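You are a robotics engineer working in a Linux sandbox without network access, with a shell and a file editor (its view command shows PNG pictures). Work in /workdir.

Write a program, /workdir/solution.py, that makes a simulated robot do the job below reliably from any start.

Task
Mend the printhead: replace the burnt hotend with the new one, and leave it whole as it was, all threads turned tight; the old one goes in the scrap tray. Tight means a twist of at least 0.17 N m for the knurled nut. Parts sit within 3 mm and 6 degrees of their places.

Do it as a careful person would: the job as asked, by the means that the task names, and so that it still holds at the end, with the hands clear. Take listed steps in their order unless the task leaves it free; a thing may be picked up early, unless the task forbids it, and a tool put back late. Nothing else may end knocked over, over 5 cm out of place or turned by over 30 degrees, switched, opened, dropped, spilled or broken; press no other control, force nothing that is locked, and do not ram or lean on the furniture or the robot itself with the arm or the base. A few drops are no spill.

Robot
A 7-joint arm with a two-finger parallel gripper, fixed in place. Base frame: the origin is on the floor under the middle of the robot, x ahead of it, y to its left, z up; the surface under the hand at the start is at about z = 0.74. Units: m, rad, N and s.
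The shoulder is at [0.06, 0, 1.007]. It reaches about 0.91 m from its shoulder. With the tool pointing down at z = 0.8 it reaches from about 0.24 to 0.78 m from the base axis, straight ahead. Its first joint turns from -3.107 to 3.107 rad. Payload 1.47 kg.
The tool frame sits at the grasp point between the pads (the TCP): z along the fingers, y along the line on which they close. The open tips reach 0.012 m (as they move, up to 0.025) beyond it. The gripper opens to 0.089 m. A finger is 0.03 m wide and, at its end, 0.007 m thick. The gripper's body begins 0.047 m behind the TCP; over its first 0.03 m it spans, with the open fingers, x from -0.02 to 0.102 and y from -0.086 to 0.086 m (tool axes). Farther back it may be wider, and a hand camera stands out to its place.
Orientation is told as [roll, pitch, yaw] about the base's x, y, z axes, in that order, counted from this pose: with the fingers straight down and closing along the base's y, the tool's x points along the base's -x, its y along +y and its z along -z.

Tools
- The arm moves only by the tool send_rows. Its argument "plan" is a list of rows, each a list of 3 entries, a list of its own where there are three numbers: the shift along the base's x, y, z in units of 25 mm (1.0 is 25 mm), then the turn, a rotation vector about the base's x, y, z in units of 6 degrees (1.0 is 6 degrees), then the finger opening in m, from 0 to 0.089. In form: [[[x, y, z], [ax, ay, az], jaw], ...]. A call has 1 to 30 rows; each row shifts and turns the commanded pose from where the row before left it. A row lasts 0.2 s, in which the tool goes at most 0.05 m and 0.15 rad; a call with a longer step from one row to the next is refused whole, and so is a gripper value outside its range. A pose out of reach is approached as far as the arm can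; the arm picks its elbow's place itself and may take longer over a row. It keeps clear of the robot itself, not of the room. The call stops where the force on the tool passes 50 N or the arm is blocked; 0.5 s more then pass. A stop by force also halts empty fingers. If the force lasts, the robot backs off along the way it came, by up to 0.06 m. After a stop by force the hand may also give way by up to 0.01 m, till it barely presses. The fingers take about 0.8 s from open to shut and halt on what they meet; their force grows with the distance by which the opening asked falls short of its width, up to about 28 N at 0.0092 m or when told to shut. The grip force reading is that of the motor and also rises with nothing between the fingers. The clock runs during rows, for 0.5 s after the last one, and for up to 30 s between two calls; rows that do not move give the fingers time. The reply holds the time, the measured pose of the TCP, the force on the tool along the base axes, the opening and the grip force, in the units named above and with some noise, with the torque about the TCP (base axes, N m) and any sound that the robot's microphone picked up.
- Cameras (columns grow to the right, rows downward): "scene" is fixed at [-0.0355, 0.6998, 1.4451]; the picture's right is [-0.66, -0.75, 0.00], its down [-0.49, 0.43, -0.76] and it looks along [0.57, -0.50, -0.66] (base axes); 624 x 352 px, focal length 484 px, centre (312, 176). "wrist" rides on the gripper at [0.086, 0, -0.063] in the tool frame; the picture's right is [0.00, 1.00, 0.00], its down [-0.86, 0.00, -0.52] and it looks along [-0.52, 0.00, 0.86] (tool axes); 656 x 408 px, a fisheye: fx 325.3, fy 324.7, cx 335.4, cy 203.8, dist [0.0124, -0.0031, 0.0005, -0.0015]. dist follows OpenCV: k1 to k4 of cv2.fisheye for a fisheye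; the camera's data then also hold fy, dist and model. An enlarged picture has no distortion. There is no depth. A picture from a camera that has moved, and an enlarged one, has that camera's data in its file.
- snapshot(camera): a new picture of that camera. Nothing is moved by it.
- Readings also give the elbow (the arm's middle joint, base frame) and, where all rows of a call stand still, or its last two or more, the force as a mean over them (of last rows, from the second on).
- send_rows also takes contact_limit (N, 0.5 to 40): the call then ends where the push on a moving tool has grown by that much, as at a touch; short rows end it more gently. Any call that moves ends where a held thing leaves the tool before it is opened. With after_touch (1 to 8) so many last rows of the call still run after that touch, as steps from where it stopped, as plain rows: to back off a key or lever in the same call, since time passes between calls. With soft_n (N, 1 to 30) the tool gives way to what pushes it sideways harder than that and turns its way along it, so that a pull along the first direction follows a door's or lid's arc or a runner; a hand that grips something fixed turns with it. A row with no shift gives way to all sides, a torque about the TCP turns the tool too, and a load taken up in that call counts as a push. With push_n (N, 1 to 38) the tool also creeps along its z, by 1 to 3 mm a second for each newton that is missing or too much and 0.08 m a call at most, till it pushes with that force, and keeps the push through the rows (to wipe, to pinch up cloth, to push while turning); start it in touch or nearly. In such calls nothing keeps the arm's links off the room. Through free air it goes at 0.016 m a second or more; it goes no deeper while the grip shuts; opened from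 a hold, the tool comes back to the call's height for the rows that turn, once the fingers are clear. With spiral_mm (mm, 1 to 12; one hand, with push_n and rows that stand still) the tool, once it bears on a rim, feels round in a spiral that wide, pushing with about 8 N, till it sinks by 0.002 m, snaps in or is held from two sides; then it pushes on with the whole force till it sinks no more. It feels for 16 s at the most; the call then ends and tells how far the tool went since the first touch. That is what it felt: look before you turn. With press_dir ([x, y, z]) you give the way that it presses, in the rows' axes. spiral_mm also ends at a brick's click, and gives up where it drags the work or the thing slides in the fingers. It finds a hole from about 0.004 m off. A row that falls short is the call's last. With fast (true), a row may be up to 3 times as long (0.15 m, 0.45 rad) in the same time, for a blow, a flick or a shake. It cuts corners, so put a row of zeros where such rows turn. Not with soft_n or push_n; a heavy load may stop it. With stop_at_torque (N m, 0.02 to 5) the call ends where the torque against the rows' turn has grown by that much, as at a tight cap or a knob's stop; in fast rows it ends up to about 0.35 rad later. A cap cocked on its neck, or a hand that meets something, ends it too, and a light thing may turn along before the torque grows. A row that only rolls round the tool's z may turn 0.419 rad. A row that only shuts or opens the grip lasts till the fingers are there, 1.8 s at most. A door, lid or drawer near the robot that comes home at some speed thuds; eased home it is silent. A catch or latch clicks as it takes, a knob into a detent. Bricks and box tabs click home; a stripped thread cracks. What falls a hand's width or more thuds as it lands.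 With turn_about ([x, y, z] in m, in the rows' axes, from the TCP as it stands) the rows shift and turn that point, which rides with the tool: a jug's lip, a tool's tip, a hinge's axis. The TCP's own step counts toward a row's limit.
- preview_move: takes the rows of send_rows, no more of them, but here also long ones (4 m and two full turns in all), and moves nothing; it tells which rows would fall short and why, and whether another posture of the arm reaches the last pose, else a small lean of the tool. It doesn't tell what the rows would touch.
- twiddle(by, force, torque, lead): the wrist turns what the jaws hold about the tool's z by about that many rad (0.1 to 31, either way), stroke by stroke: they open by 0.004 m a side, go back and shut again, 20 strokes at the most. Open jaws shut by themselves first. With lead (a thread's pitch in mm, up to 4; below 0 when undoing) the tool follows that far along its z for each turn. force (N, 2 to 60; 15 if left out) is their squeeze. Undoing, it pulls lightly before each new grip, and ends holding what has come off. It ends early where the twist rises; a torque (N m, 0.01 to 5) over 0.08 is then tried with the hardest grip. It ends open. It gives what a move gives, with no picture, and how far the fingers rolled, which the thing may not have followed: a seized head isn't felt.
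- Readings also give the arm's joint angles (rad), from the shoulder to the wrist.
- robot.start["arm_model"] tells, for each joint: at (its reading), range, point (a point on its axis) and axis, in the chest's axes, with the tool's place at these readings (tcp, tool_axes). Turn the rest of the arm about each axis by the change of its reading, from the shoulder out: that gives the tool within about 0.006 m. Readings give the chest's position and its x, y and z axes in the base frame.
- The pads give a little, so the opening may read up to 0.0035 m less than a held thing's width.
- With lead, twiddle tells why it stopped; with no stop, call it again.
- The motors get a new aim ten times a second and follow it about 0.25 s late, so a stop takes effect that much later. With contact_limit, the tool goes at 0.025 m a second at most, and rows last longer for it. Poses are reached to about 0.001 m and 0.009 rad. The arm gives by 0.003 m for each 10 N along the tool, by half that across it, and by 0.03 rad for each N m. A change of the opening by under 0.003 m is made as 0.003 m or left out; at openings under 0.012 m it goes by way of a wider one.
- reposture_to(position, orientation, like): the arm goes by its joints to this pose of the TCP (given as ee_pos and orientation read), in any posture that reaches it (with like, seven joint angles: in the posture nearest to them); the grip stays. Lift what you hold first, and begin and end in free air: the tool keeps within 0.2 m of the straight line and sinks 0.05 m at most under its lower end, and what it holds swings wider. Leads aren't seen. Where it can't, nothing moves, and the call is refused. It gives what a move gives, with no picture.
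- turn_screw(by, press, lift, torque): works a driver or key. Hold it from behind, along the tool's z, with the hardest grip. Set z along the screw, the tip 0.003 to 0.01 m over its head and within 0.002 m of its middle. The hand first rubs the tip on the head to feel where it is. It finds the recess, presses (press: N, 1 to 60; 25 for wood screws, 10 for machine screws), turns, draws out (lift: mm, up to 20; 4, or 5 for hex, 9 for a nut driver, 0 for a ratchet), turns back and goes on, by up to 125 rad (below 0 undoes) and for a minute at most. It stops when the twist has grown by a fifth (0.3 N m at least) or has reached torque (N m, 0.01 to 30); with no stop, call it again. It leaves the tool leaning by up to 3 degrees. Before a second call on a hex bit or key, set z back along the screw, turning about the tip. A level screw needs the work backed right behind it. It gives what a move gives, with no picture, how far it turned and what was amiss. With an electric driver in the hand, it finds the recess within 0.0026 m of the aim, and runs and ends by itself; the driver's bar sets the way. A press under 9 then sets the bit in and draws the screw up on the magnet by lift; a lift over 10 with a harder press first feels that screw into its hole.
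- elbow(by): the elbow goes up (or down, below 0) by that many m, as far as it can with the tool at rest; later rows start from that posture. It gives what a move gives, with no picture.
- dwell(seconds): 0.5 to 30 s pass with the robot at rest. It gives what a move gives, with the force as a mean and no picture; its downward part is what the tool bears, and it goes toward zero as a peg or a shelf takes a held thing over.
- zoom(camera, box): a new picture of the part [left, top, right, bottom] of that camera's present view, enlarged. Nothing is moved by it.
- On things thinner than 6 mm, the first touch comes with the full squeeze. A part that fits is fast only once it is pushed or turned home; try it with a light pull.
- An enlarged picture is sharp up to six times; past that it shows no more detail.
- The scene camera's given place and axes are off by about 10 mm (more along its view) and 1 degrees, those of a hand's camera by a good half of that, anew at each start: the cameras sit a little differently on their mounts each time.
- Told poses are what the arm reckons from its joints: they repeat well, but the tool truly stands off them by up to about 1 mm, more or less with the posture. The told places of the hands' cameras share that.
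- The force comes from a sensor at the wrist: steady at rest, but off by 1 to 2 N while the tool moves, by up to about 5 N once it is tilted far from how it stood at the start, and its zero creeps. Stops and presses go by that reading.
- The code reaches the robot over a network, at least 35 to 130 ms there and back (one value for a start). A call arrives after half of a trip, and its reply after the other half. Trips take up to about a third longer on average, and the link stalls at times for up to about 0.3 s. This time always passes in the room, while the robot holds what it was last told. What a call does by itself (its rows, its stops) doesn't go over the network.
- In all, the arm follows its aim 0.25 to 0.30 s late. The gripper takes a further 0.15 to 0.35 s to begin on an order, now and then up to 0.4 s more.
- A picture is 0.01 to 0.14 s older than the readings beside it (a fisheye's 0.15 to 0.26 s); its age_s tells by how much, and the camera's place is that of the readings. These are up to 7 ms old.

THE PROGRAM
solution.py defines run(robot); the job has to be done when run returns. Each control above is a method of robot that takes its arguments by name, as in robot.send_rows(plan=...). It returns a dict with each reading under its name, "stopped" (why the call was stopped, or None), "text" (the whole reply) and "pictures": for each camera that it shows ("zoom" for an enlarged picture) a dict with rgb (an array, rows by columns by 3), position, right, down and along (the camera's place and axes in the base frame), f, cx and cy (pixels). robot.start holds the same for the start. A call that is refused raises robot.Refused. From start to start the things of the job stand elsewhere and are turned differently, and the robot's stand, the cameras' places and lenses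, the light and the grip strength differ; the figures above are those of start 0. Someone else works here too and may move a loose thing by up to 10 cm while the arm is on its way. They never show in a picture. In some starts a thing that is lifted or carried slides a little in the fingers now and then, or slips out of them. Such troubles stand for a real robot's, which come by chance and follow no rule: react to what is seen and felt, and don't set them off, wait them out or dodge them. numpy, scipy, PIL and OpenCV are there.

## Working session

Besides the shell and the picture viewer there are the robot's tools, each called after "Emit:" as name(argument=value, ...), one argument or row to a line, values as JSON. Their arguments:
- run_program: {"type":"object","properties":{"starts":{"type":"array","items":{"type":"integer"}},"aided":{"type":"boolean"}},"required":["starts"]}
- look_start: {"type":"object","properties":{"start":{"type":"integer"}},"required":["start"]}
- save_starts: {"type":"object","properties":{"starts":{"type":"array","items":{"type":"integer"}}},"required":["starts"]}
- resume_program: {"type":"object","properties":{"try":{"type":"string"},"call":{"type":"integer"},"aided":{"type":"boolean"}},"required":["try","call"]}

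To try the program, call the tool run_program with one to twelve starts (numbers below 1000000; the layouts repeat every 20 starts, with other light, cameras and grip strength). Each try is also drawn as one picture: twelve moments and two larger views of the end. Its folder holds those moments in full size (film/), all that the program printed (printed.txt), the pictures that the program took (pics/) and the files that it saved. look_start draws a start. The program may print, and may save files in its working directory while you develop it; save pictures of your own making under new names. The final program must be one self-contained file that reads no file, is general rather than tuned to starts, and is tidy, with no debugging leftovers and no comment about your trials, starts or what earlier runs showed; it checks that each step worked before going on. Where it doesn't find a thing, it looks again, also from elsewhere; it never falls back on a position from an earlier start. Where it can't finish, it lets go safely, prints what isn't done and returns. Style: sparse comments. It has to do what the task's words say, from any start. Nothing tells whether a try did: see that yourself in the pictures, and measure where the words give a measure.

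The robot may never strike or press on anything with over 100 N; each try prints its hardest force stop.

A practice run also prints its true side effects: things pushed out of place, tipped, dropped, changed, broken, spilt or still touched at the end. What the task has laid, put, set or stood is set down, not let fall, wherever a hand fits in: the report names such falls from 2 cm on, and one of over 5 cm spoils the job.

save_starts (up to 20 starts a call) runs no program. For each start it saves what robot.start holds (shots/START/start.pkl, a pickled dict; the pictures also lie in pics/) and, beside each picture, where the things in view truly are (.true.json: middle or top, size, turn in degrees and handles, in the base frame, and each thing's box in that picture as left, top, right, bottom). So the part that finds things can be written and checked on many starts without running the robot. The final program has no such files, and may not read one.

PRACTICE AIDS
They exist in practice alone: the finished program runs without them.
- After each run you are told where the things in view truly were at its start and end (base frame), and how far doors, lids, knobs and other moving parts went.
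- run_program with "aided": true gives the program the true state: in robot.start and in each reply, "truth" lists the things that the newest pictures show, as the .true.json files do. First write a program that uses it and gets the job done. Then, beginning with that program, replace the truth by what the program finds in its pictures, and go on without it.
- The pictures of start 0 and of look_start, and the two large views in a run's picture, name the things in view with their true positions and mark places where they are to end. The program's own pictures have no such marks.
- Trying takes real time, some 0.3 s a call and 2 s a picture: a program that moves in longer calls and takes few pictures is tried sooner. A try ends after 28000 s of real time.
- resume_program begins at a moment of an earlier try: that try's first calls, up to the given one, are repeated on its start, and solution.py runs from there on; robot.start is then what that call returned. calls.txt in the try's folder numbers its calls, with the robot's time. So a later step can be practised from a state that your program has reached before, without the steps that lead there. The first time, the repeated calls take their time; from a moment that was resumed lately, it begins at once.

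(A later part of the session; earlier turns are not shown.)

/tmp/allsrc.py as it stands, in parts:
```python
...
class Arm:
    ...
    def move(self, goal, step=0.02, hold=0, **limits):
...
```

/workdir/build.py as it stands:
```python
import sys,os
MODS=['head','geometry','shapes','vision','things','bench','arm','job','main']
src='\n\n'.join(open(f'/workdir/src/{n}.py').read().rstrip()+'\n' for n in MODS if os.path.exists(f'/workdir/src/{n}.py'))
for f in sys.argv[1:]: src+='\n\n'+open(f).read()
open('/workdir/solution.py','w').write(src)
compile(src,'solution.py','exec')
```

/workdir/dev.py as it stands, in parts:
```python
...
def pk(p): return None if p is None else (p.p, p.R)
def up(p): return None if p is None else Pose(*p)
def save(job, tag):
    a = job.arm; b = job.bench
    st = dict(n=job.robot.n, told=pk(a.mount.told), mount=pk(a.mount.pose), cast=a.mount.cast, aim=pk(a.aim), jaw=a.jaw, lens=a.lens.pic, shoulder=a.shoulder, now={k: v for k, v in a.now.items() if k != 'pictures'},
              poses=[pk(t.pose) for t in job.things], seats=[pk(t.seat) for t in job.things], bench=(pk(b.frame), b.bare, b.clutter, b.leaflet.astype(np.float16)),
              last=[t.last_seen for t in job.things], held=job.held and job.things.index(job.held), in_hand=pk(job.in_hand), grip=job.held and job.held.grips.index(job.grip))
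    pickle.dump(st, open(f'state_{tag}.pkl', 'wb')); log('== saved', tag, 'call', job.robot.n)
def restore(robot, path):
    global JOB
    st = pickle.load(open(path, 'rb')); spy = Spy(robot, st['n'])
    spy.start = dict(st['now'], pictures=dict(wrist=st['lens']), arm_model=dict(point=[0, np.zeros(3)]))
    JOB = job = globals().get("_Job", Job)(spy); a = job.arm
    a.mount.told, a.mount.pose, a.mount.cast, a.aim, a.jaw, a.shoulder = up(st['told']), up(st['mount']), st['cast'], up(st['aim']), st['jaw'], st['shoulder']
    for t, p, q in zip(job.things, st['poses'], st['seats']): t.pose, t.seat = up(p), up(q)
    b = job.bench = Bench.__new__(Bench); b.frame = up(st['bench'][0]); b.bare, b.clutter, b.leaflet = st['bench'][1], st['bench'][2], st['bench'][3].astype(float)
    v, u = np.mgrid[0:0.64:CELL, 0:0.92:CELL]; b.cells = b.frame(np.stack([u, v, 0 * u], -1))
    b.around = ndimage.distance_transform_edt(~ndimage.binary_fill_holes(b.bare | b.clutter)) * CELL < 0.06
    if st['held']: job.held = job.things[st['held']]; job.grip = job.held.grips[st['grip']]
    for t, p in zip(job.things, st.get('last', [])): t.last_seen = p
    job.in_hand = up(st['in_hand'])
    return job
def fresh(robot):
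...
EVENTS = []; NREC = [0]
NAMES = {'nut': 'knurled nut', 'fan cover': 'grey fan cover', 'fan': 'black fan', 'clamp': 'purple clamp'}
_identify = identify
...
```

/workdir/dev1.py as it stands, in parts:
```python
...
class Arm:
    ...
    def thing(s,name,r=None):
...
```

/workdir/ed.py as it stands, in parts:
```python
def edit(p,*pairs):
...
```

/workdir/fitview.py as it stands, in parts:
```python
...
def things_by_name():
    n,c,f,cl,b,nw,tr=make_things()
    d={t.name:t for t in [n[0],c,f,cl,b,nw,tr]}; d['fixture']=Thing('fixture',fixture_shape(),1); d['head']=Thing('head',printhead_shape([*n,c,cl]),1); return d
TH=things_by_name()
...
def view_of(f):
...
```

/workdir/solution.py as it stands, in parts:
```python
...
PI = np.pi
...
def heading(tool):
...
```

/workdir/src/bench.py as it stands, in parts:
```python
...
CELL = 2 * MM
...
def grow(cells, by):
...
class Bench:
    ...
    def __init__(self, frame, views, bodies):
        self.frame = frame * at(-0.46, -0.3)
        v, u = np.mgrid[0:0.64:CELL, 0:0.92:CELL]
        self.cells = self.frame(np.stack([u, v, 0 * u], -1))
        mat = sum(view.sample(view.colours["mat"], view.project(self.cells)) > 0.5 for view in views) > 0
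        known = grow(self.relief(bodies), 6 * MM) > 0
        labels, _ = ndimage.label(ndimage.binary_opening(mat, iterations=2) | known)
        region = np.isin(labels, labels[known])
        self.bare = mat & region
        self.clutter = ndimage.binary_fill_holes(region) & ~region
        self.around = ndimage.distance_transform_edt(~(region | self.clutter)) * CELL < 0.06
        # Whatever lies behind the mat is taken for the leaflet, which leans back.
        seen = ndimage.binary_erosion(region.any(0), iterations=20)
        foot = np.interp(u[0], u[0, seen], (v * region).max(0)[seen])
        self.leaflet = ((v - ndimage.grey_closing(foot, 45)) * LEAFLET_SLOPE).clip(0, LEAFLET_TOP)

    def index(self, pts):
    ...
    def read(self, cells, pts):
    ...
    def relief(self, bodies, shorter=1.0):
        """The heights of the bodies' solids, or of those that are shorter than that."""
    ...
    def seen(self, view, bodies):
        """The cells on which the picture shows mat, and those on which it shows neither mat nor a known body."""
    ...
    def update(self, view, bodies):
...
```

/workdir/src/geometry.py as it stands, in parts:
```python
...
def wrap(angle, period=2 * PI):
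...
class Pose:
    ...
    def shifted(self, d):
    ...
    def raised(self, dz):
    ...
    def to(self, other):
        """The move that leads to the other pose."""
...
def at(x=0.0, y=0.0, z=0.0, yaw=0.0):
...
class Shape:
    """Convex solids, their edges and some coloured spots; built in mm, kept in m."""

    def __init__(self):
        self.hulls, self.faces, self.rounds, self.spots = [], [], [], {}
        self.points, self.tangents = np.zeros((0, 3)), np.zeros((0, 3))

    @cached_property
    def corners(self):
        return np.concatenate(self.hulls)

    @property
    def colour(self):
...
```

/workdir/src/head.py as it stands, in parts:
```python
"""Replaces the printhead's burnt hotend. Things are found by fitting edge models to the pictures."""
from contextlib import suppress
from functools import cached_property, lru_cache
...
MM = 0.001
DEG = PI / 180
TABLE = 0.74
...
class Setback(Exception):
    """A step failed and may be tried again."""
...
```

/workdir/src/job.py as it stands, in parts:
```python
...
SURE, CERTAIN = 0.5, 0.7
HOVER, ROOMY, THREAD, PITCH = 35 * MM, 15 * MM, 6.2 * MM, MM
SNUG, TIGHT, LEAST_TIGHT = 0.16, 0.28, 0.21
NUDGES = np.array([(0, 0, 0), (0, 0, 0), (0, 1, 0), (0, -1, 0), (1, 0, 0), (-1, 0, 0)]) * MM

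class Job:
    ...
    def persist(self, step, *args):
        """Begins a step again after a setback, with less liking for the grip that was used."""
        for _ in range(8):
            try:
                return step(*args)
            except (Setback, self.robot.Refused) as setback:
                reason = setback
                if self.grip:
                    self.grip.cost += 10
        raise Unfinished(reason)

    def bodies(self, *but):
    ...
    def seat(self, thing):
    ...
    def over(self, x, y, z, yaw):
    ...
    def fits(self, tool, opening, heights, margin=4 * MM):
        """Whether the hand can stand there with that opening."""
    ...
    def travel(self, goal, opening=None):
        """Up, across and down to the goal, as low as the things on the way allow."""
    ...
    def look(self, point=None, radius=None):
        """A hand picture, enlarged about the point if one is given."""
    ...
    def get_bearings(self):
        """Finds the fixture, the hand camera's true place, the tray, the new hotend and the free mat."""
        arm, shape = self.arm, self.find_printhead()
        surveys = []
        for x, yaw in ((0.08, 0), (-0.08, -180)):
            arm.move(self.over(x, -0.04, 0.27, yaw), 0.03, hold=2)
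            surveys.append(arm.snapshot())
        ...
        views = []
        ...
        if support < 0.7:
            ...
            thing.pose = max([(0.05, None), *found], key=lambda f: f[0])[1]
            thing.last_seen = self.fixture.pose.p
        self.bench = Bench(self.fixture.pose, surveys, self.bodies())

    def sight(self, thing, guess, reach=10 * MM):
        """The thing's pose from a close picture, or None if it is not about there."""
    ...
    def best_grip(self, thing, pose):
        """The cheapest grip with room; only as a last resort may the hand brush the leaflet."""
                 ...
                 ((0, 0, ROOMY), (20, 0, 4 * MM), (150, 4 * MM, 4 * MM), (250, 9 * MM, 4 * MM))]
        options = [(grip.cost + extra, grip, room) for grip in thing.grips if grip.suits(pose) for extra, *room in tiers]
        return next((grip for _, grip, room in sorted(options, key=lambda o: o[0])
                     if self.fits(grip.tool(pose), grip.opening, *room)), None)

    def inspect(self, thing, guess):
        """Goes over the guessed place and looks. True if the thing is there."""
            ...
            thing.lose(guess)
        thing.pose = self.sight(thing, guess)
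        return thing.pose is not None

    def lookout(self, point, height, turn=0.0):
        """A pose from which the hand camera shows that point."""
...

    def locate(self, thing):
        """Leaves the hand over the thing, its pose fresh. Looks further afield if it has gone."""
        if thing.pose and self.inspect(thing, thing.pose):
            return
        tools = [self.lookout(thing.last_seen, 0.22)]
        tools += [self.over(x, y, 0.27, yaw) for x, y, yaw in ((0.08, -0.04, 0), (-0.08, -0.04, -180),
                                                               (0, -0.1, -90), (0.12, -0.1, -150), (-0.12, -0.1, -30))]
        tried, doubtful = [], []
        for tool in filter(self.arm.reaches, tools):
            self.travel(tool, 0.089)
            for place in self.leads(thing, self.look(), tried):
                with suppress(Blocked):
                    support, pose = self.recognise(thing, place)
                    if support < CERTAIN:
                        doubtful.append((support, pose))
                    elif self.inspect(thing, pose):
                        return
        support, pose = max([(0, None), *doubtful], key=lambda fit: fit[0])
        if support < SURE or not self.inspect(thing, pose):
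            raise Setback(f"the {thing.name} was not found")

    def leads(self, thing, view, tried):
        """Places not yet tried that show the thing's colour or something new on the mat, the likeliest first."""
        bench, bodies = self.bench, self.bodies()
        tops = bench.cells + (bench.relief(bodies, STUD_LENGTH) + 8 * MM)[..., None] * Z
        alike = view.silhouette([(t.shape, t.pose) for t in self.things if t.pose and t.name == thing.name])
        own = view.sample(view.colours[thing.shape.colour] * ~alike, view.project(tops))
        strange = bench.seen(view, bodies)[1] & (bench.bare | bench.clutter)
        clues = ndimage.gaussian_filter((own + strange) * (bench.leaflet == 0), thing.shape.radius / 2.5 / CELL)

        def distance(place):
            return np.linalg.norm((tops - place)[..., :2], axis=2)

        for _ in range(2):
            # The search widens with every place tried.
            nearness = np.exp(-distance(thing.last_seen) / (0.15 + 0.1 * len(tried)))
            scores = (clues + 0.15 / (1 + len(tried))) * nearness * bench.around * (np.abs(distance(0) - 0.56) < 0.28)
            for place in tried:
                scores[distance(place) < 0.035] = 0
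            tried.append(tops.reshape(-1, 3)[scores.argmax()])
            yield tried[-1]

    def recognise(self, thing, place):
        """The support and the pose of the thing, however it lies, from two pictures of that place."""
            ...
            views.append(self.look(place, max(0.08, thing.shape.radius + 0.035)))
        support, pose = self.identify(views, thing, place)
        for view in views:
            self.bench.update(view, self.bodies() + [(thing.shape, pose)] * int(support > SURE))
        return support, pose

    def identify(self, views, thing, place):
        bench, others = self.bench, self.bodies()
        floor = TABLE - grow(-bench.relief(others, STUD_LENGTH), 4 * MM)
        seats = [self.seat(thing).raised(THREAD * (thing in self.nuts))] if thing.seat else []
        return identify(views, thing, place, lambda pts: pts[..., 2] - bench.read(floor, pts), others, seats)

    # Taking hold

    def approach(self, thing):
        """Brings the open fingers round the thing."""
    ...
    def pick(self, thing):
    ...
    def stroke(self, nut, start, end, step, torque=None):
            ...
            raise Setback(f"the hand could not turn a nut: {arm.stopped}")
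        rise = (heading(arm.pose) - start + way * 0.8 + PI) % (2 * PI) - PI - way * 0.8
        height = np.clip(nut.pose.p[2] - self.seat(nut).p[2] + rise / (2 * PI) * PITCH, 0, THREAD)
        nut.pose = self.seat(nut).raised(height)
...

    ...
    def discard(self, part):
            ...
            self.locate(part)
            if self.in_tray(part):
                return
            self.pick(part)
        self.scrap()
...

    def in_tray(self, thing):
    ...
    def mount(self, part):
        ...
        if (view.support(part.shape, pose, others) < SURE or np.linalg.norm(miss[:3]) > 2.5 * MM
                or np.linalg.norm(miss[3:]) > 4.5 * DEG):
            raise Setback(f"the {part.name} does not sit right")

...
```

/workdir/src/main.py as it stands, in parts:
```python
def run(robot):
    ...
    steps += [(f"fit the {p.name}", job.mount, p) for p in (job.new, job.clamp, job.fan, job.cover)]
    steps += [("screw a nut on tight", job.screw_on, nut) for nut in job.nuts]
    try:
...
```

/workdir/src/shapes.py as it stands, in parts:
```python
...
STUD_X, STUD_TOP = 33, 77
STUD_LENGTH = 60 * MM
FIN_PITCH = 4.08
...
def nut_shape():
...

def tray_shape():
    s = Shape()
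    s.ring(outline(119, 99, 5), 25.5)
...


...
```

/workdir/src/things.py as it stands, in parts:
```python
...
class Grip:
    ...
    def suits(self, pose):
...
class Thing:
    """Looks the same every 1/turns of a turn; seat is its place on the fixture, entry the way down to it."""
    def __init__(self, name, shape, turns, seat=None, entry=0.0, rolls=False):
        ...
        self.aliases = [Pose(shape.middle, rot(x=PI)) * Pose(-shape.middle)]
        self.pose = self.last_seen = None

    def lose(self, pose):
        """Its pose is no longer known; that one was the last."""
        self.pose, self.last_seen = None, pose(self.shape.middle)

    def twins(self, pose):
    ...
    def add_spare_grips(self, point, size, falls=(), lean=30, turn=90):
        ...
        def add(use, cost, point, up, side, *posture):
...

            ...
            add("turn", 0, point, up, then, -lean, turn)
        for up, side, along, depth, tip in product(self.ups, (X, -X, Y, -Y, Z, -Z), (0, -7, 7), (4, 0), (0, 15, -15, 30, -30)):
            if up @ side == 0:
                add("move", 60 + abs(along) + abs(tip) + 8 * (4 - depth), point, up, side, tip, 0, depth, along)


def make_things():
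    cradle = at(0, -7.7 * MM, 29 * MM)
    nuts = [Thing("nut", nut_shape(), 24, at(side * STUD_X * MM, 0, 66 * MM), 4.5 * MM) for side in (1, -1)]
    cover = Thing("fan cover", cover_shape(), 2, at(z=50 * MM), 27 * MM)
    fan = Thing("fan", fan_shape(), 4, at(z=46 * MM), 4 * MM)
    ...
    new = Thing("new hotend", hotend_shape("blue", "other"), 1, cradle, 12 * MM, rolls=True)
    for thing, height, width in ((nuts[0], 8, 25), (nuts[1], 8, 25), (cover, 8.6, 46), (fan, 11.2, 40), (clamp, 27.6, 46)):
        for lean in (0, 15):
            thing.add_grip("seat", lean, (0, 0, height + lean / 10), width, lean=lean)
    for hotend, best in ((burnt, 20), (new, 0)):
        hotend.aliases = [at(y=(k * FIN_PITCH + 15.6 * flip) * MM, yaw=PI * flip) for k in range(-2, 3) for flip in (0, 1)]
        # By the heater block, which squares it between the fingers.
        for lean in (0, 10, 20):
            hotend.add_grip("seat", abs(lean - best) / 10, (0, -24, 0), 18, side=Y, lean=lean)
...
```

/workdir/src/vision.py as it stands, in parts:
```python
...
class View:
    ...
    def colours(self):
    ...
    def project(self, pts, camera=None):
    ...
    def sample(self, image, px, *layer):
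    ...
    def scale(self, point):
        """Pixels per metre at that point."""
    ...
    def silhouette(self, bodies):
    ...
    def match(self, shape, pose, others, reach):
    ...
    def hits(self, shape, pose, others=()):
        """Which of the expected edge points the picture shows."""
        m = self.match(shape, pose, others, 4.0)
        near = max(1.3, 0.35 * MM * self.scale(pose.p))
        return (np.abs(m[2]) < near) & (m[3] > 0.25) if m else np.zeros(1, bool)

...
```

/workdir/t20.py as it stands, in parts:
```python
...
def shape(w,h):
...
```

```bash
cd /workdir && python3 - <<'E'
from ed import edit
s=open('src/job.py').read()
a=s.index('    def locate(self, thing):'); b=s.index('    def recognise(self')
s=s[:a]+'''    def locate(self, thing):
        """Leaves the hand over the thing, its pose fresh. Looks further afield if it has gone."""
        if thing.pose and self.inspect(thing, thing.pose):
            return
        doubtful = [(0, None)]
        for place in self.leads(thing):
            with suppress(Blocked):
                support, pose = self.recognise(thing, place)
                if support < CERTAIN:
                    doubtful.append((support, pose))
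                elif self.inspect(thing, pose):
                    return
        support, pose = max(doubtful, key=lambda fit: fit[0])
        if support < SURE or not self.inspect(thing, pose):
            raise Setback(f"the {thing.name} was not found")

    def leads(self, thing):
        """From one lookout after another, the two likeliest places that have not been searched lately."""
        bench, last = self.bench, thing.last(thing.shape.middle)
        tops = bench.cells + (bench.relief(self.bodies(), STUD_LENGTH) + 8 * MM)[..., None] * Z

        def distance(place):
            return np.linalg.norm((tops - place)[..., :2], axis=2)

        hunch = 0.4 * np.exp(-distance(last) / 0.04) + 0.2 * np.exp(-distance(self.fixture.pose.p) / 0.04)
        within = bench.around & (bench.leaflet == 0) & (np.abs(distance(0) - 0.56) < 0.28)
        tools = [self.lookout(last, 0.22)] + [self.over(x, y, 0.27, yaw) for x, y, yaw in LOOKOUTS]
        for tool in filter(self.arm.reaches, tools):
            self.travel(tool, 0.089)
            clues = ndimage.gaussian_filter(self.clues(thing, tops) * within, thing.shape.radius / 2.5 / CELL)
            for _ in range(2):
                scores = (hunch + clues * np.exp(-distance(last) / (0.15 + 0.1 * len(thing.searched)))) * within
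                for place in thing.searched:
                    scores[distance(place) < 0.035] = 0
                thing.searched.append(tops.reshape(-1, 3)[scores.argmax()])
                yield thing.searched[-1]

    def clues(self, thing, tops):
        """For each cell, whether a new picture shows the thing's colour there, plus whether something lies there."""
        bench, view = self.bench, self.look()
        alike = view.silhouette([(t.shape, t.pose) for t in self.things if t.pose and t.name == thing.name])
        own = view.sample(view.colours[thing.shape.colour] * ~alike, view.project(tops))
        return own + (bench.seen(view, self.bodies())[1] & (bench.bare | bench.clutter))

'''+s[b:]
open('src/job.py','w').write(s)
edit('src/job.py',
('''            thing.last_seen = self.fixture.pose.p
''','''            thing.last = self.fixture.pose
'''),
('''        thing.pose = self.sight(thing, guess)
        return thing.pose is not None''','''        thing.pose = self.sight(thing, guess)
        if thing.pose:
            thing.searched.clear()
        return thing.pose is not None'''),
('''        support, pose = self.identify(views, thing, place)
        for view in views:
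            self.bench.update(view, self.bodies() + [(thing.shape, pose)] * int(support > SURE))
        return support, pose

    def identify(self, views, thing, place):
        bench, others = self.bench, self.bodies()
        floor = TABLE - grow(-bench.relief(others, STUD_LENGTH), 4 * MM)
        seats = [self.seat(thing).raised(THREAD * (thing in self.nuts))] if thing.seat else []
        return identify(views, thing, place, lambda pts: pts[..., 2] - bench.read(floor, pts), others, seats)
''','''        bench, others = self.bench, self.bodies()
        floor = TABLE - grow(-bench.relief(others, STUD_LENGTH), 4 * MM)
        seats = [self.seat(thing).raised(THREAD * (thing in self.nuts))] if thing.seat else []
        support, pose = identify(views, thing, place, lambda pts: pts[..., 2] - bench.read(floor, pts), others, seats)
        for view in views:
            bench.update(view, others + [(thing.shape, pose)] * int(support > SURE))
        return support, pose and min(thing.twins(pose), key=lambda twin: np.linalg.norm(twin.to(thing.last)[3:]))
'''),
('''NUDGES =''','''LOOKOUTS = ((0.08, -0.04, 0), (-0.08, -0.04, -180), (0, -0.1, -90), (0.12, -0.1, -150), (-0.12, -0.1, -30))
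NUDGES ='''),
('''        for x, yaw in ((0.08, 0), (-0.08, -180)):
            arm.move(self.over(x, -0.04, 0.27, yaw), 0.03, hold=2)''','''        for x, y, yaw in LOOKOUTS[:2]:
            arm.move(self.over(x, y, 0.27, yaw), 0.03, hold=2)'''),
('''> 4.5 * DEG):''','''> (3.5 if part.rolls else 4.5) * DEG):'''))
edit('src/things.py',
('''        self.pose = self.last_seen = None
''','''        self.pose = self.last = None
        self.searched = deque(maxlen=18)
'''),
('''self.pose, self.last_seen = None, pose(self.shape.middle)''','''self.pose, self.last = None, pose'''))
edit('src/head.py',('from contextlib','from collections import deque\nfrom contextlib'))
edit('src/bench.py',('* CELL < 0.06','* CELL < 0.02'))
edit('src/geometry.py',('''    """Convex solids, their edges and some coloured spots; built in mm, kept in m."""

    def __init__(self):
''','''    """Convex solids, their edges and some coloured spots; built in mm, kept in m. Edges may be off by slack."""

    def __init__(self, slack=0.35):
        self.slack = slack * MM
'''))
edit('src/shapes.py',('''def tray_shape():
    s = Shape()''','''def tray_shape():
    s = Shape(slack=0.9)'''))
edit('src/vision.py',('''        m = self.match(shape, pose, others, 4.0)
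        near = max(1.3, 0.35 * MM * self.scale(pose.p))
''','''        near = max(1.3, shape.slack * self.scale(pose.p))
        m = self.match(shape, pose, others, max(4.0, 1.3 * near))
'''))
edit('dev.py',('last=[t.last_seen for t in job.things]','lastp=[pk(t.last) for t in job.things]'),
("for t, p in zip(job.things, st.get('last', [])): t.last_seen = p","for t, p in zip(job.things, st.get('lastp', [])): t.last = up(p)"),('* CELL < 0.06','* CELL < 0.02'))
E
python3 build.py; python3 - <<'E'
from fitview import *
for r in ('038_start48','038_start37','038_start29','038_start47'):
    o=[]
    for f in fits(r):
        if f['name']=='scrap tray':
            v=view_of(f); o.append(f"{f['s']:.2f}>{v.support(TH['scrap tray'].shape,Pose(*f['pose']),v.others):.2f}/{v.support(TH['scrap tray'].shape,Pose(*f['pose']).shifted((.004,.003,0)),v.others):.2f}")
    print(r,*o)
E
grep -n "saved 6" runs/038_start44/log.txt; echo "038_start44 6 burnt discard:burnt" > seed.txt; python3 build.py dev.py e10.py
```

```text
038_start48 0.64>0.79/0.63 0.47>0.91/0.72 0.79>0.86/0.68 0.48>0.90/0.77 0.44>0.63/0.59 0.59>0.70/0.62 0.40>0.86/0.69 0.67>0.83/0.67 0.84>1.00/0.75
038_start37 0.76>0.88/0.37 0.57>0.91/0.40
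038_start29 0.70>0.89/0.55 0.64>0.70/0.48
038_start47 0.71>0.85/0.56 0.62>0.65/0.46
341:== saved 6 call 304
```

Emit:
resume_program(
  try="038_start44",
  call=319,
  aided=true,
)

```text
start 44: the program ran to its end; ended at 530 s after 37 calls; force stops 0; side effects: none; picture: runs/039_start44/film.png
truly, at the start (base frame, m): new hotend middle [0.235, 0.447, 0.751], turned 104.0 degrees; purple clamp middle [0.35, 0.52, 0.774], turned -45.0 degrees; black fan middle [0.35, 0.52, 0.793], turned -45.0 degrees; grey fan cover middle [0.35, 0.52, 0.798], turned -45.0 degrees; knurled nut middle [0.327, 0.543, 0.813], turned -45.0 degrees; knurled nut middle [0.373, 0.496, 0.813], turned -45.0 degrees; burnt hotend middle [0.345, 0.514, 0.769], turned -45.0 degrees; scrap tray top [0.209, 0.686, 0.744], turned -61.0 degrees
truly, at the end (base frame, m): new hotend middle [0.235, 0.447, 0.751], turned 104.0 degrees; purple clamp middle [0.1, 0.617, 0.756], turned -45.0 degrees; black fan middle [0.197, 0.509, 0.747], turned -45.0 degrees; grey fan cover middle [0.451, 0.367, 0.748], turned -46.0 degrees; knurled nut middle [0.383, 0.413, 0.747], turned -71.0 degrees; knurled nut middle [0.276, 0.588, 0.747], turned -66.0 degrees; burnt hotend middle [0.213, 0.689, 0.755], turned 14.0 degrees; scrap tray top [0.209, 0.686, 0.744], turned -61.0 degrees; scrap tray middle [0.209, 0.686, 0.753], turned -61.0 degrees; leaflet middle [0.462, 0.701, 0.873], turned -45.0 degrees; orange filament spool middle [-0.074, 0.845, 0.816], turned -40.0 degrees
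discard:burnt [0.89 e1 t3/6] s0 [19]
```

```bash
cd /workdir; cat src/geometry.py; sed -n 1,62p src/shapes.py; python3 build.py; awk 'length>120{print FILENAME": "FNR": "length}' solution.py; python3 -m pyflakes solution.py 2>&1 | head
```

```text
# Geometry

def rot(x=0.0, y=0.0, z=0.0):
    return Rotation.from_rotvec((x, y, z)).as_matrix()


def rotvec(matrix):
    return Rotation.from_matrix(matrix).as_rotvec()


def righting(direction):
    """The shortest turn that points a direction straight up."""
    axis = np.cross(direction, Z)
    size = np.linalg.norm(axis)
    return rot(*(axis / size if size > 1e-6 else Y) * np.arctan2(size, direction[2]))


def wrap(angle, period=2 * PI):
    return (angle + period / 2) % period - period / 2


def azimuth(p):
    return np.arctan2(p[1], p[0])


def grid(reach, step):
    a = np.arange(-round(reach / step), round(reach / step) + 1) * step
    return np.array([(x, y, 0) for x in a for y in a])


class Pose:
    def __init__(self, p=(0, 0, 0), R=np.eye(3)):
        self.p, self.R = np.array(p, float), np.array(R, float)

    def __call__(self, pts):
        return np.asarray(pts, float) @ self.R.T + self.p

    def __mul__(self, other):
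        return Pose(self(other.p), self.R @ other.R)

    @property
    def inv(self):
        return Pose(-self.R.T @ self.p, self.R.T)

    @property
    def yaw(self):
        return np.arctan2(self.R[1, 0] - self.R[0, 1], self.R[0, 0] + self.R[1, 1])

    @property
    def tilt(self):
        return np.arccos(np.clip(self.R[2, 2], -1, 1))

    def shifted(self, d):
        return Pose(self.p + d, self.R)

    def raised(self, dz):
        return self.shifted((0, 0, dz))

    def turned(self, angle):
        return Pose(self.p, rot(z=angle) @ self.R)

    def moved(self, d):
        """Shifted by d[:3] and turned about its own origin by d[3:], both in base axes."""
        return Pose(self.p + d[:3], rot(*d[3:]) @ self.R)

    def to(self, other):
        """The move that leads to the other pose."""
        return np.r_[other.p - self.p, rotvec(other.R @ self.R.T)]


def at(x=0.0, y=0.0, z=0.0, yaw=0.0):
    return Pose((x, y, z), rot(z=yaw))


def outline(lx, ly, cut=0.0, x=0.0, y=0.0):
    a, b = lx / 2, ly / 2
    pts = [(a, b - cut), (a - cut, b), (cut - a, b), (-a, b - cut),
           (-a, cut - b), (cut - a, -b), (a - cut, -b), (a, cut - b)]
    return np.array(pts if cut else pts[::2]) + (x, y)


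def circle(r, x=0.0, y=0.0, n=24):
    a = np.arange(n) * 2 * PI / n
    return np.c_[x + r * np.cos(a), y + r * np.sin(a)]


def level(poly, z):
    return np.c_[poly, np.full(len(poly), z)]


class Shape:
    """Convex solids, their edges and some coloured spots; built in mm, kept in m. Edges may be off by slack."""

    def __init__(self, slack=0.35):
        self.slack = slack * MM
        self.hulls, self.faces, self.rounds, self.spots = [], [], [], {}
        self.points, self.tangents = np.zeros((0, 3)), np.zeros((0, 3))

    @cached_property
    def corners(self):
        return np.concatenate(self.hulls)

    @property
    def colour(self):
        return next(iter(self.spots))

    @cached_property
    def outside(self):
        """A thin sample of the edge points."""
        return self.points[::max(1, len(self.points) // 120)]

    @cached_property
    def middle(self):
        return (self.corners.min(0) + self.corners.max(0)) / 2

    @cached_property
    def radius(self):
        return np.linalg.norm(self.corners - self.middle, axis=1).max()

    def line(self, pts, closed=False):
        pts = np.array(pts, float) * MM
        for a, b in zip(pts, np.roll(pts, -1, 0) if closed else pts[1:]):
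            length = np.linalg.norm(b - a)
            n = max(1, int(length / (1.5 * MM)))
            self.points = np.r_[self.points, a + np.outer((np.arange(n) + 0.5) / n, b - a)]
            self.tangents = np.r_[self.tangents, np.tile((b - a) / length, (n, 1))]

    def ring(self, poly, z, axes=np.eye(3)):
        self.line(level(poly, z) @ axes.T, closed=True)

    def hull(self, pts):
        self.hulls.append(pts)
        self.faces.append(np.unique(ConvexHull(pts).equations.round(7), axis=0))

    def solid(self, poly, z0, z1, axes=np.eye(3)):
        self.hull(np.r_[level(poly, z0), level(poly, z1)] @ axes.T * MM)

    def prism(self, poly, z0, z1, axes=np.eye(3)):
        self.solid(poly, z0, z1, axes)
        self.ring(poly, z0, axes)
        self.ring(poly, z1, axes)
        for x, y in poly:
            self.line(np.array([(x, y, z0), (x, y, z1)]) @ axes.T)

    def cylinder(self, r, z0, z1, x=0.0, y=0.0, axes=np.eye(3), rims=True):
        self.solid(circle(r, x, y, 16), z0, z1, axes)
        for z in (z0, z1) if rims else ():
            self.ring(circle(r, x, y, max(12, int(3 * r))), z, axes)
        self.rounds.append((axes @ (x, y, z0) * MM, axes @ (x, y, z1) * MM, r * MM))

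    def spot(self, colour, pts):
        self.spots[colour] = np.array(pts, float) * MM

    def add(self, other, pose):
        for pts in other.hulls:
            self.hull(pose(pts))
        self.rounds += [(pose(a), pose(b), r) for a, b, r in other.rounds]
        self.points = np.r_[self.points, pose(other.points)]
        self.tangents = np.r_[self.tangents, other.tangents @ pose.R.T]

    def edges(self, eye):
        """Edge points and tangents, with the contours that the round solids show to the eye."""
        points, tangents = [self.points], [self.tangents]
        for a, b, r in self.rounds:
            length = np.linalg.norm(b - a)
            axis = (b - a) / length
            to_eye = eye - a - axis * (axis @ (eye - a))
            d = max(np.linalg.norm(to_eye), 1.01 * r)
            n = max(1, int(length / (1.5 * MM)))
            for side in (-1, 1):
                off = r * (to_eye * r / d + side * np.cross(axis, to_eye) * np.sqrt(1 - (r / d) ** 2)) / d
                points.append(a + off + np.outer((np.arange(n) + 0.5) / n, b - a))
                tangents.append(np.tile(axis, (n, 1)))
        return np.concatenate(points), np.concatenate(tangents)


def hidden(points, eye, bodies):
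    """Which points the (shape, pose) bodies hide from the eye."""
    out = np.zeros(len(points), bool)
    for shape, pose in bodies:
        p, e = pose.inv(points), pose.inv(eye)
        for planes in shape.faces:
            start = p @ planes[:, :3].T + planes[:, 3] + 0.25 * MM
            slope = e @ planes[:, :3].T + planes[:, 3] + 0.25 * MM - start
            t = -start / np.where(np.abs(slope) < 1e-12, 1e-12, slope)
            enter = np.where(slope < 0, t, 0).max(1, initial=0)
            leave = np.where(slope >= 0, t, 1).min(1, initial=1)
            out |= enter < leave
    return out
# Models. The fixture's x runs along its studs and its y away from the nozzle.

ALONG_Y = np.array([[1, 0, 0], [0, 0, 1], [0, -1, 0.0]])
STUD_X, STUD_TOP = 33, 77
STUD_LENGTH = 60 * MM
FIN_PITCH = 4.08


def tip_reach(opening):
    return np.interp(opening, (0, 0.025, 0.046, 0.06, 0.089), (0.0242, 0.025, 0.0234, 0.0211, 0.0124))


@lru_cache(maxsize=None)
def finger_shape(opening):
    s, gap, tip = Shape(), opening / 2 / MM, tip_reach(opening) / MM
    for side in (-1, 1):
        for thick, top, end in ((7.5, 45, 0), (14, 50, 8), (26, 70, 33)):
            s.solid(outline(31, thick, 0, 0, side * (gap + thick / 2)), tip - top, tip - end)
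    return s


def fixture_shape():
    s = Shape()
    s.prism(outline(128, 104, 6, 0, -4), 0, 6)
    s.prism(outline(90, 76, 5, 0, -4), 6, 16.2)
    for side in (-1, 1):
        s.cylinder(2.9, 16, STUD_TOP, STUD_X * side, rims=False)
        s.solid(outline(6.4, 4, 0, 9.5 * side, 16.5), 16, 30)
    return s


def bridge_shape(height, span, arch, deck):
    """A bar, solid from arch to deck, on two feet with a hole for each stud."""
    s = Shape()
    s.solid(outline(84, 46, 4), arch, deck)
    s.ring(outline(84, 46, 4), height)
    for side in (-1, 1):
        foot = np.array([(span, 23), (38, 23), (42, 19), (42, -19), (38, -23), (span, -23)]) * (side, 1)
        s.solid(foot, 0, height)
        s.ring(foot, 0)
        for x, y in foot:
            s.line([(x, y, 0), (x, y, arch if abs(x) == span else height)])
        for z in (0, height):
            s.ring(circle(3.5, STUD_X * side, n=14), z)
    s.ring(outline(2 * span, 46), arch)
    return s


def clamp_shape():
    s = bridge_shape(32, 20.7, 22.5, 28)
    for side in (-1, 1):
        s.solid(outline(42, 2.5, 0, 0, 21.75 * side), 22.5, 32)
    for poly, z in ((outline(41, 41), 32), (outline(41, 41), 28), (circle(17, n=32), 28), (circle(17, n=32), 22.5)):
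        s.ring(poly, z)
    s.spot("purple", level(np.r_[outline(74, 32), outline(50, 36)], 32))
    return s


def cover_shape():
    s = bridge_shape(16, 21, 11.3, 16)
    for (x, half), z in product(((0, 17), (7, 15), (-7, 15), (14, 9), (-14, 9)), (11.3, 16)):
        s.ring(outline(3.4, 2 * half, 0, x), z)
solution.py: 776: 127
solution.py: 789: 123
solution.py: 793: 123
solution.py: 1216: 121
python3.13: No module named pyflakes
```

```bash
cd /workdir && python3 - <<'E'
from ed import edit
edit('src/geometry.py',('''def wrap(angle, period=2 * PI):
    return (angle + period / 2) % period - period / 2''','''def wrap(angle):
    return (angle + PI) % (2 * PI) - PI'''))
edit('src/things.py',
('''        for up, side, along, depth, tip in product(self.ups, (X, -X, Y, -Y, Z, -Z), (0, -7, 7), (4, 0), (0, 15, -15, 30, -30)):
''','''        sides, tips = (X, -X, Y, -Y, Z, -Z), (0, 15, -15, 30, -30)
        for up, side, along, depth, tip in product(self.ups, sides, (0, -7, 7), (4, 0), tips):
'''),
('''    nuts = [Thing("nut", nut_shape(), 24, at(side * STUD_X * MM, 0, 66 * MM), 4.5 * MM) for side in (1, -1)]
''','''    nuts = [Thing(name, nut_shape(), 24, at(side * STUD_X * MM, 0, 66 * MM), 4.5 * MM)
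            for name, side in (("right nut", 1), ("left nut", -1))]
'''),
('''    for thing, height, width in ((nuts[0], 8, 25), (nuts[1], 8, 25), (cover, 8.6, 46), (fan, 11.2, 40), (clamp, 27.6, 46)):
''','''    for thing, height, width in [(nut, 8, 25) for nut in nuts] + [(cover, 8.6, 46), (fan, 11.2, 40), (clamp, 27.6, 46)]:
'''),
('''        hotend.aliases = [at(y=(k * FIN_PITCH + 15.6 * flip) * MM, yaw=PI * flip) for k in range(-2, 3) for flip in (0, 1)]
''','''        hotend.aliases = [at(y=(k * FIN_PITCH + 15.6 * flip) * MM, yaw=PI * flip)
                          for k in range(-2, 3) for flip in (0, 1)]
'''))
edit('src/job.py',
('''        options = [(grip.cost + extra, grip, room) for grip in thing.grips if grip.suits(pose) for extra, *room in tiers]
''','''        options = [(grip.cost + extra, grip, room)
                   for grip in thing.grips if grip.suits(pose) for extra, *room in tiers]
'''),
('''        bench, view = self.bench, self.look()
        alike = view.silhouette([(t.shape, t.pose) for t in self.things if t.pose and t.name == thing.name])
        own = view.sample(view.colours[thing.shape.colour] * ~alike, view.project(tops))
        return own + (bench.seen(view, self.bodies())[1] & (bench.bare | bench.clutter))
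''','''        bench, view, bodies, colour = self.bench, self.look(), self.bodies(), thing.shape.colour
        alike = view.silhouette([(shape, pose) for shape, pose in bodies if colour in shape.spots])
        own = view.sample(view.colours[colour] * ~alike, view.project(tops))
        return own + (bench.seen(view, bodies)[1] & (bench.bare | bench.clutter))
'''),
('''            if self.in_tray(part):
                return
            self.pick(part)''','''            # Even if it has fallen into the tray, it is set down properly where the hand fits in.
            if self.in_tray(part) and not self.best_grip(part, part.pose):
                return
            self.pick(part)'''),
('''        rise = (heading(arm.pose) - start + way * 0.8 + PI) % (2 * PI) - PI - way * 0.8
        height = np.clip(nut.pose.p[2] - self.seat(nut).p[2] + rise / (2 * PI) * PITCH, 0, THREAD)''',
'''        turned = wrap(heading(arm.pose) - start + way * 0.8) - way * 0.8
        height = np.clip(nut.pose.p[2] - self.seat(nut).p[2] + turned / (2 * PI) * PITCH, 0, THREAD)'''),
('''except (Setback, self.robot.Refused) as setback:''','''except (Setback, self.robot.Refused, ValueError) as setback:'''))
edit('src/main.py',('("screw a nut on tight", job.screw_on, nut)','(f"screw the {nut.name} on tight", job.screw_on, nut)'))
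edit('dev.py',("NAMES = {'nut': 'knurled nut',","NAMES = {'nut': 'knurled nut', 'left nut': 'knurled nut', 'right nut': 'knurled nut',"))
edit('fitview.py',("d={t.name:t for t in [n[0],c,f,cl,b,nw,tr]};","d={t.name:t for t in [*n,c,f,cl,b,nw,tr]}; d['nut']=n[0];"))
E
python3 build.py; awk 'length>120{print FILENAME": "FNR": "length}' solution.py; python3 - <<'E'
import ast,re
src=open('/workdir/solution.py').read(); t=ast.parse(src)
names=set()
for n in ast.walk(t):
    if isinstance(n,(ast.FunctionDef,ast.ClassDef)): names.add(n.name)
    if isinstance(n,ast.Name) and isinstance(n.ctx,ast.Store): names.add(n.id)
    if isinstance(n,ast.Attribute) and isinstance(n.ctx,ast.Store): names.add(n.attr)
    if isinstance(n,ast.alias): names.add(n.asname or n.name)
print([n for n in names if len(re.findall(r'\b'+n+r'\b',src))<2])
for f in ast.walk(t):
    if isinstance(f,ast.FunctionDef):
        st={n.id for n in ast.walk(f) if isinstance(n,ast.Name) and isinstance(n.ctx,ast.Store)}|{a.arg for a in f.args.args}
        ld={n.id for n in ast.walk(f) if isinstance(n,ast.Name) and isinstance(n.ctx,ast.Load)}
        if st-ld-{'_','self'}: print(f.name,st-ld-{'_','self'})
E
grep -n "s.spot" src/shapes.py | cut -c1-60; python3 build.py dev.py full.py
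```

```text
['__call__', '__mul__', 'run']
55:    s.spot("purple", level(np.r_[outline(74, 32), outline
63:    s.spot("pale", level(np.r_[outline(74, 34), outline(4
64:    s.spot("mat", level(np.r_[outline(50, 76), outline(11
72:    s.spot("dark", level(circle(13, n=8), 13))
73:    s.spot("pale", level(circle(3, n=4), 13))
74:    s.spot("mat", level(circle(40, n=8), 0))
84:    s.spot("brass", level(circle(8, n=8), 12))
85:    s.spot("other", level(circle(8, n=8), 14))
86:    s.spot("mat", level(circle(26, n=8), 0))
100:    s.spot(block, level(outline(8, 5, 0, 0, -16), 6))
101:    s.spot(body, [(x, y, 6) for x in (-2, 2) for y in (0
102:    s.spot("mat", level(np.r_[outline(48, 36), [(0, 46),
114:    s.spot("red", level(outline(106, 86, 20), 26))
115:    s.spot("not red", level(outline(150, 130, 34), 13))
123:    s.spot("vivid", level(np.r_[outline(62, 46), outline
125:    s.spot("other", level(np.r_[outline(80, 66, 0, 0, -4
126:    s.spot("mat", [(-90, 0, 0), (90, 0, 0), (-85, -70, 0
```

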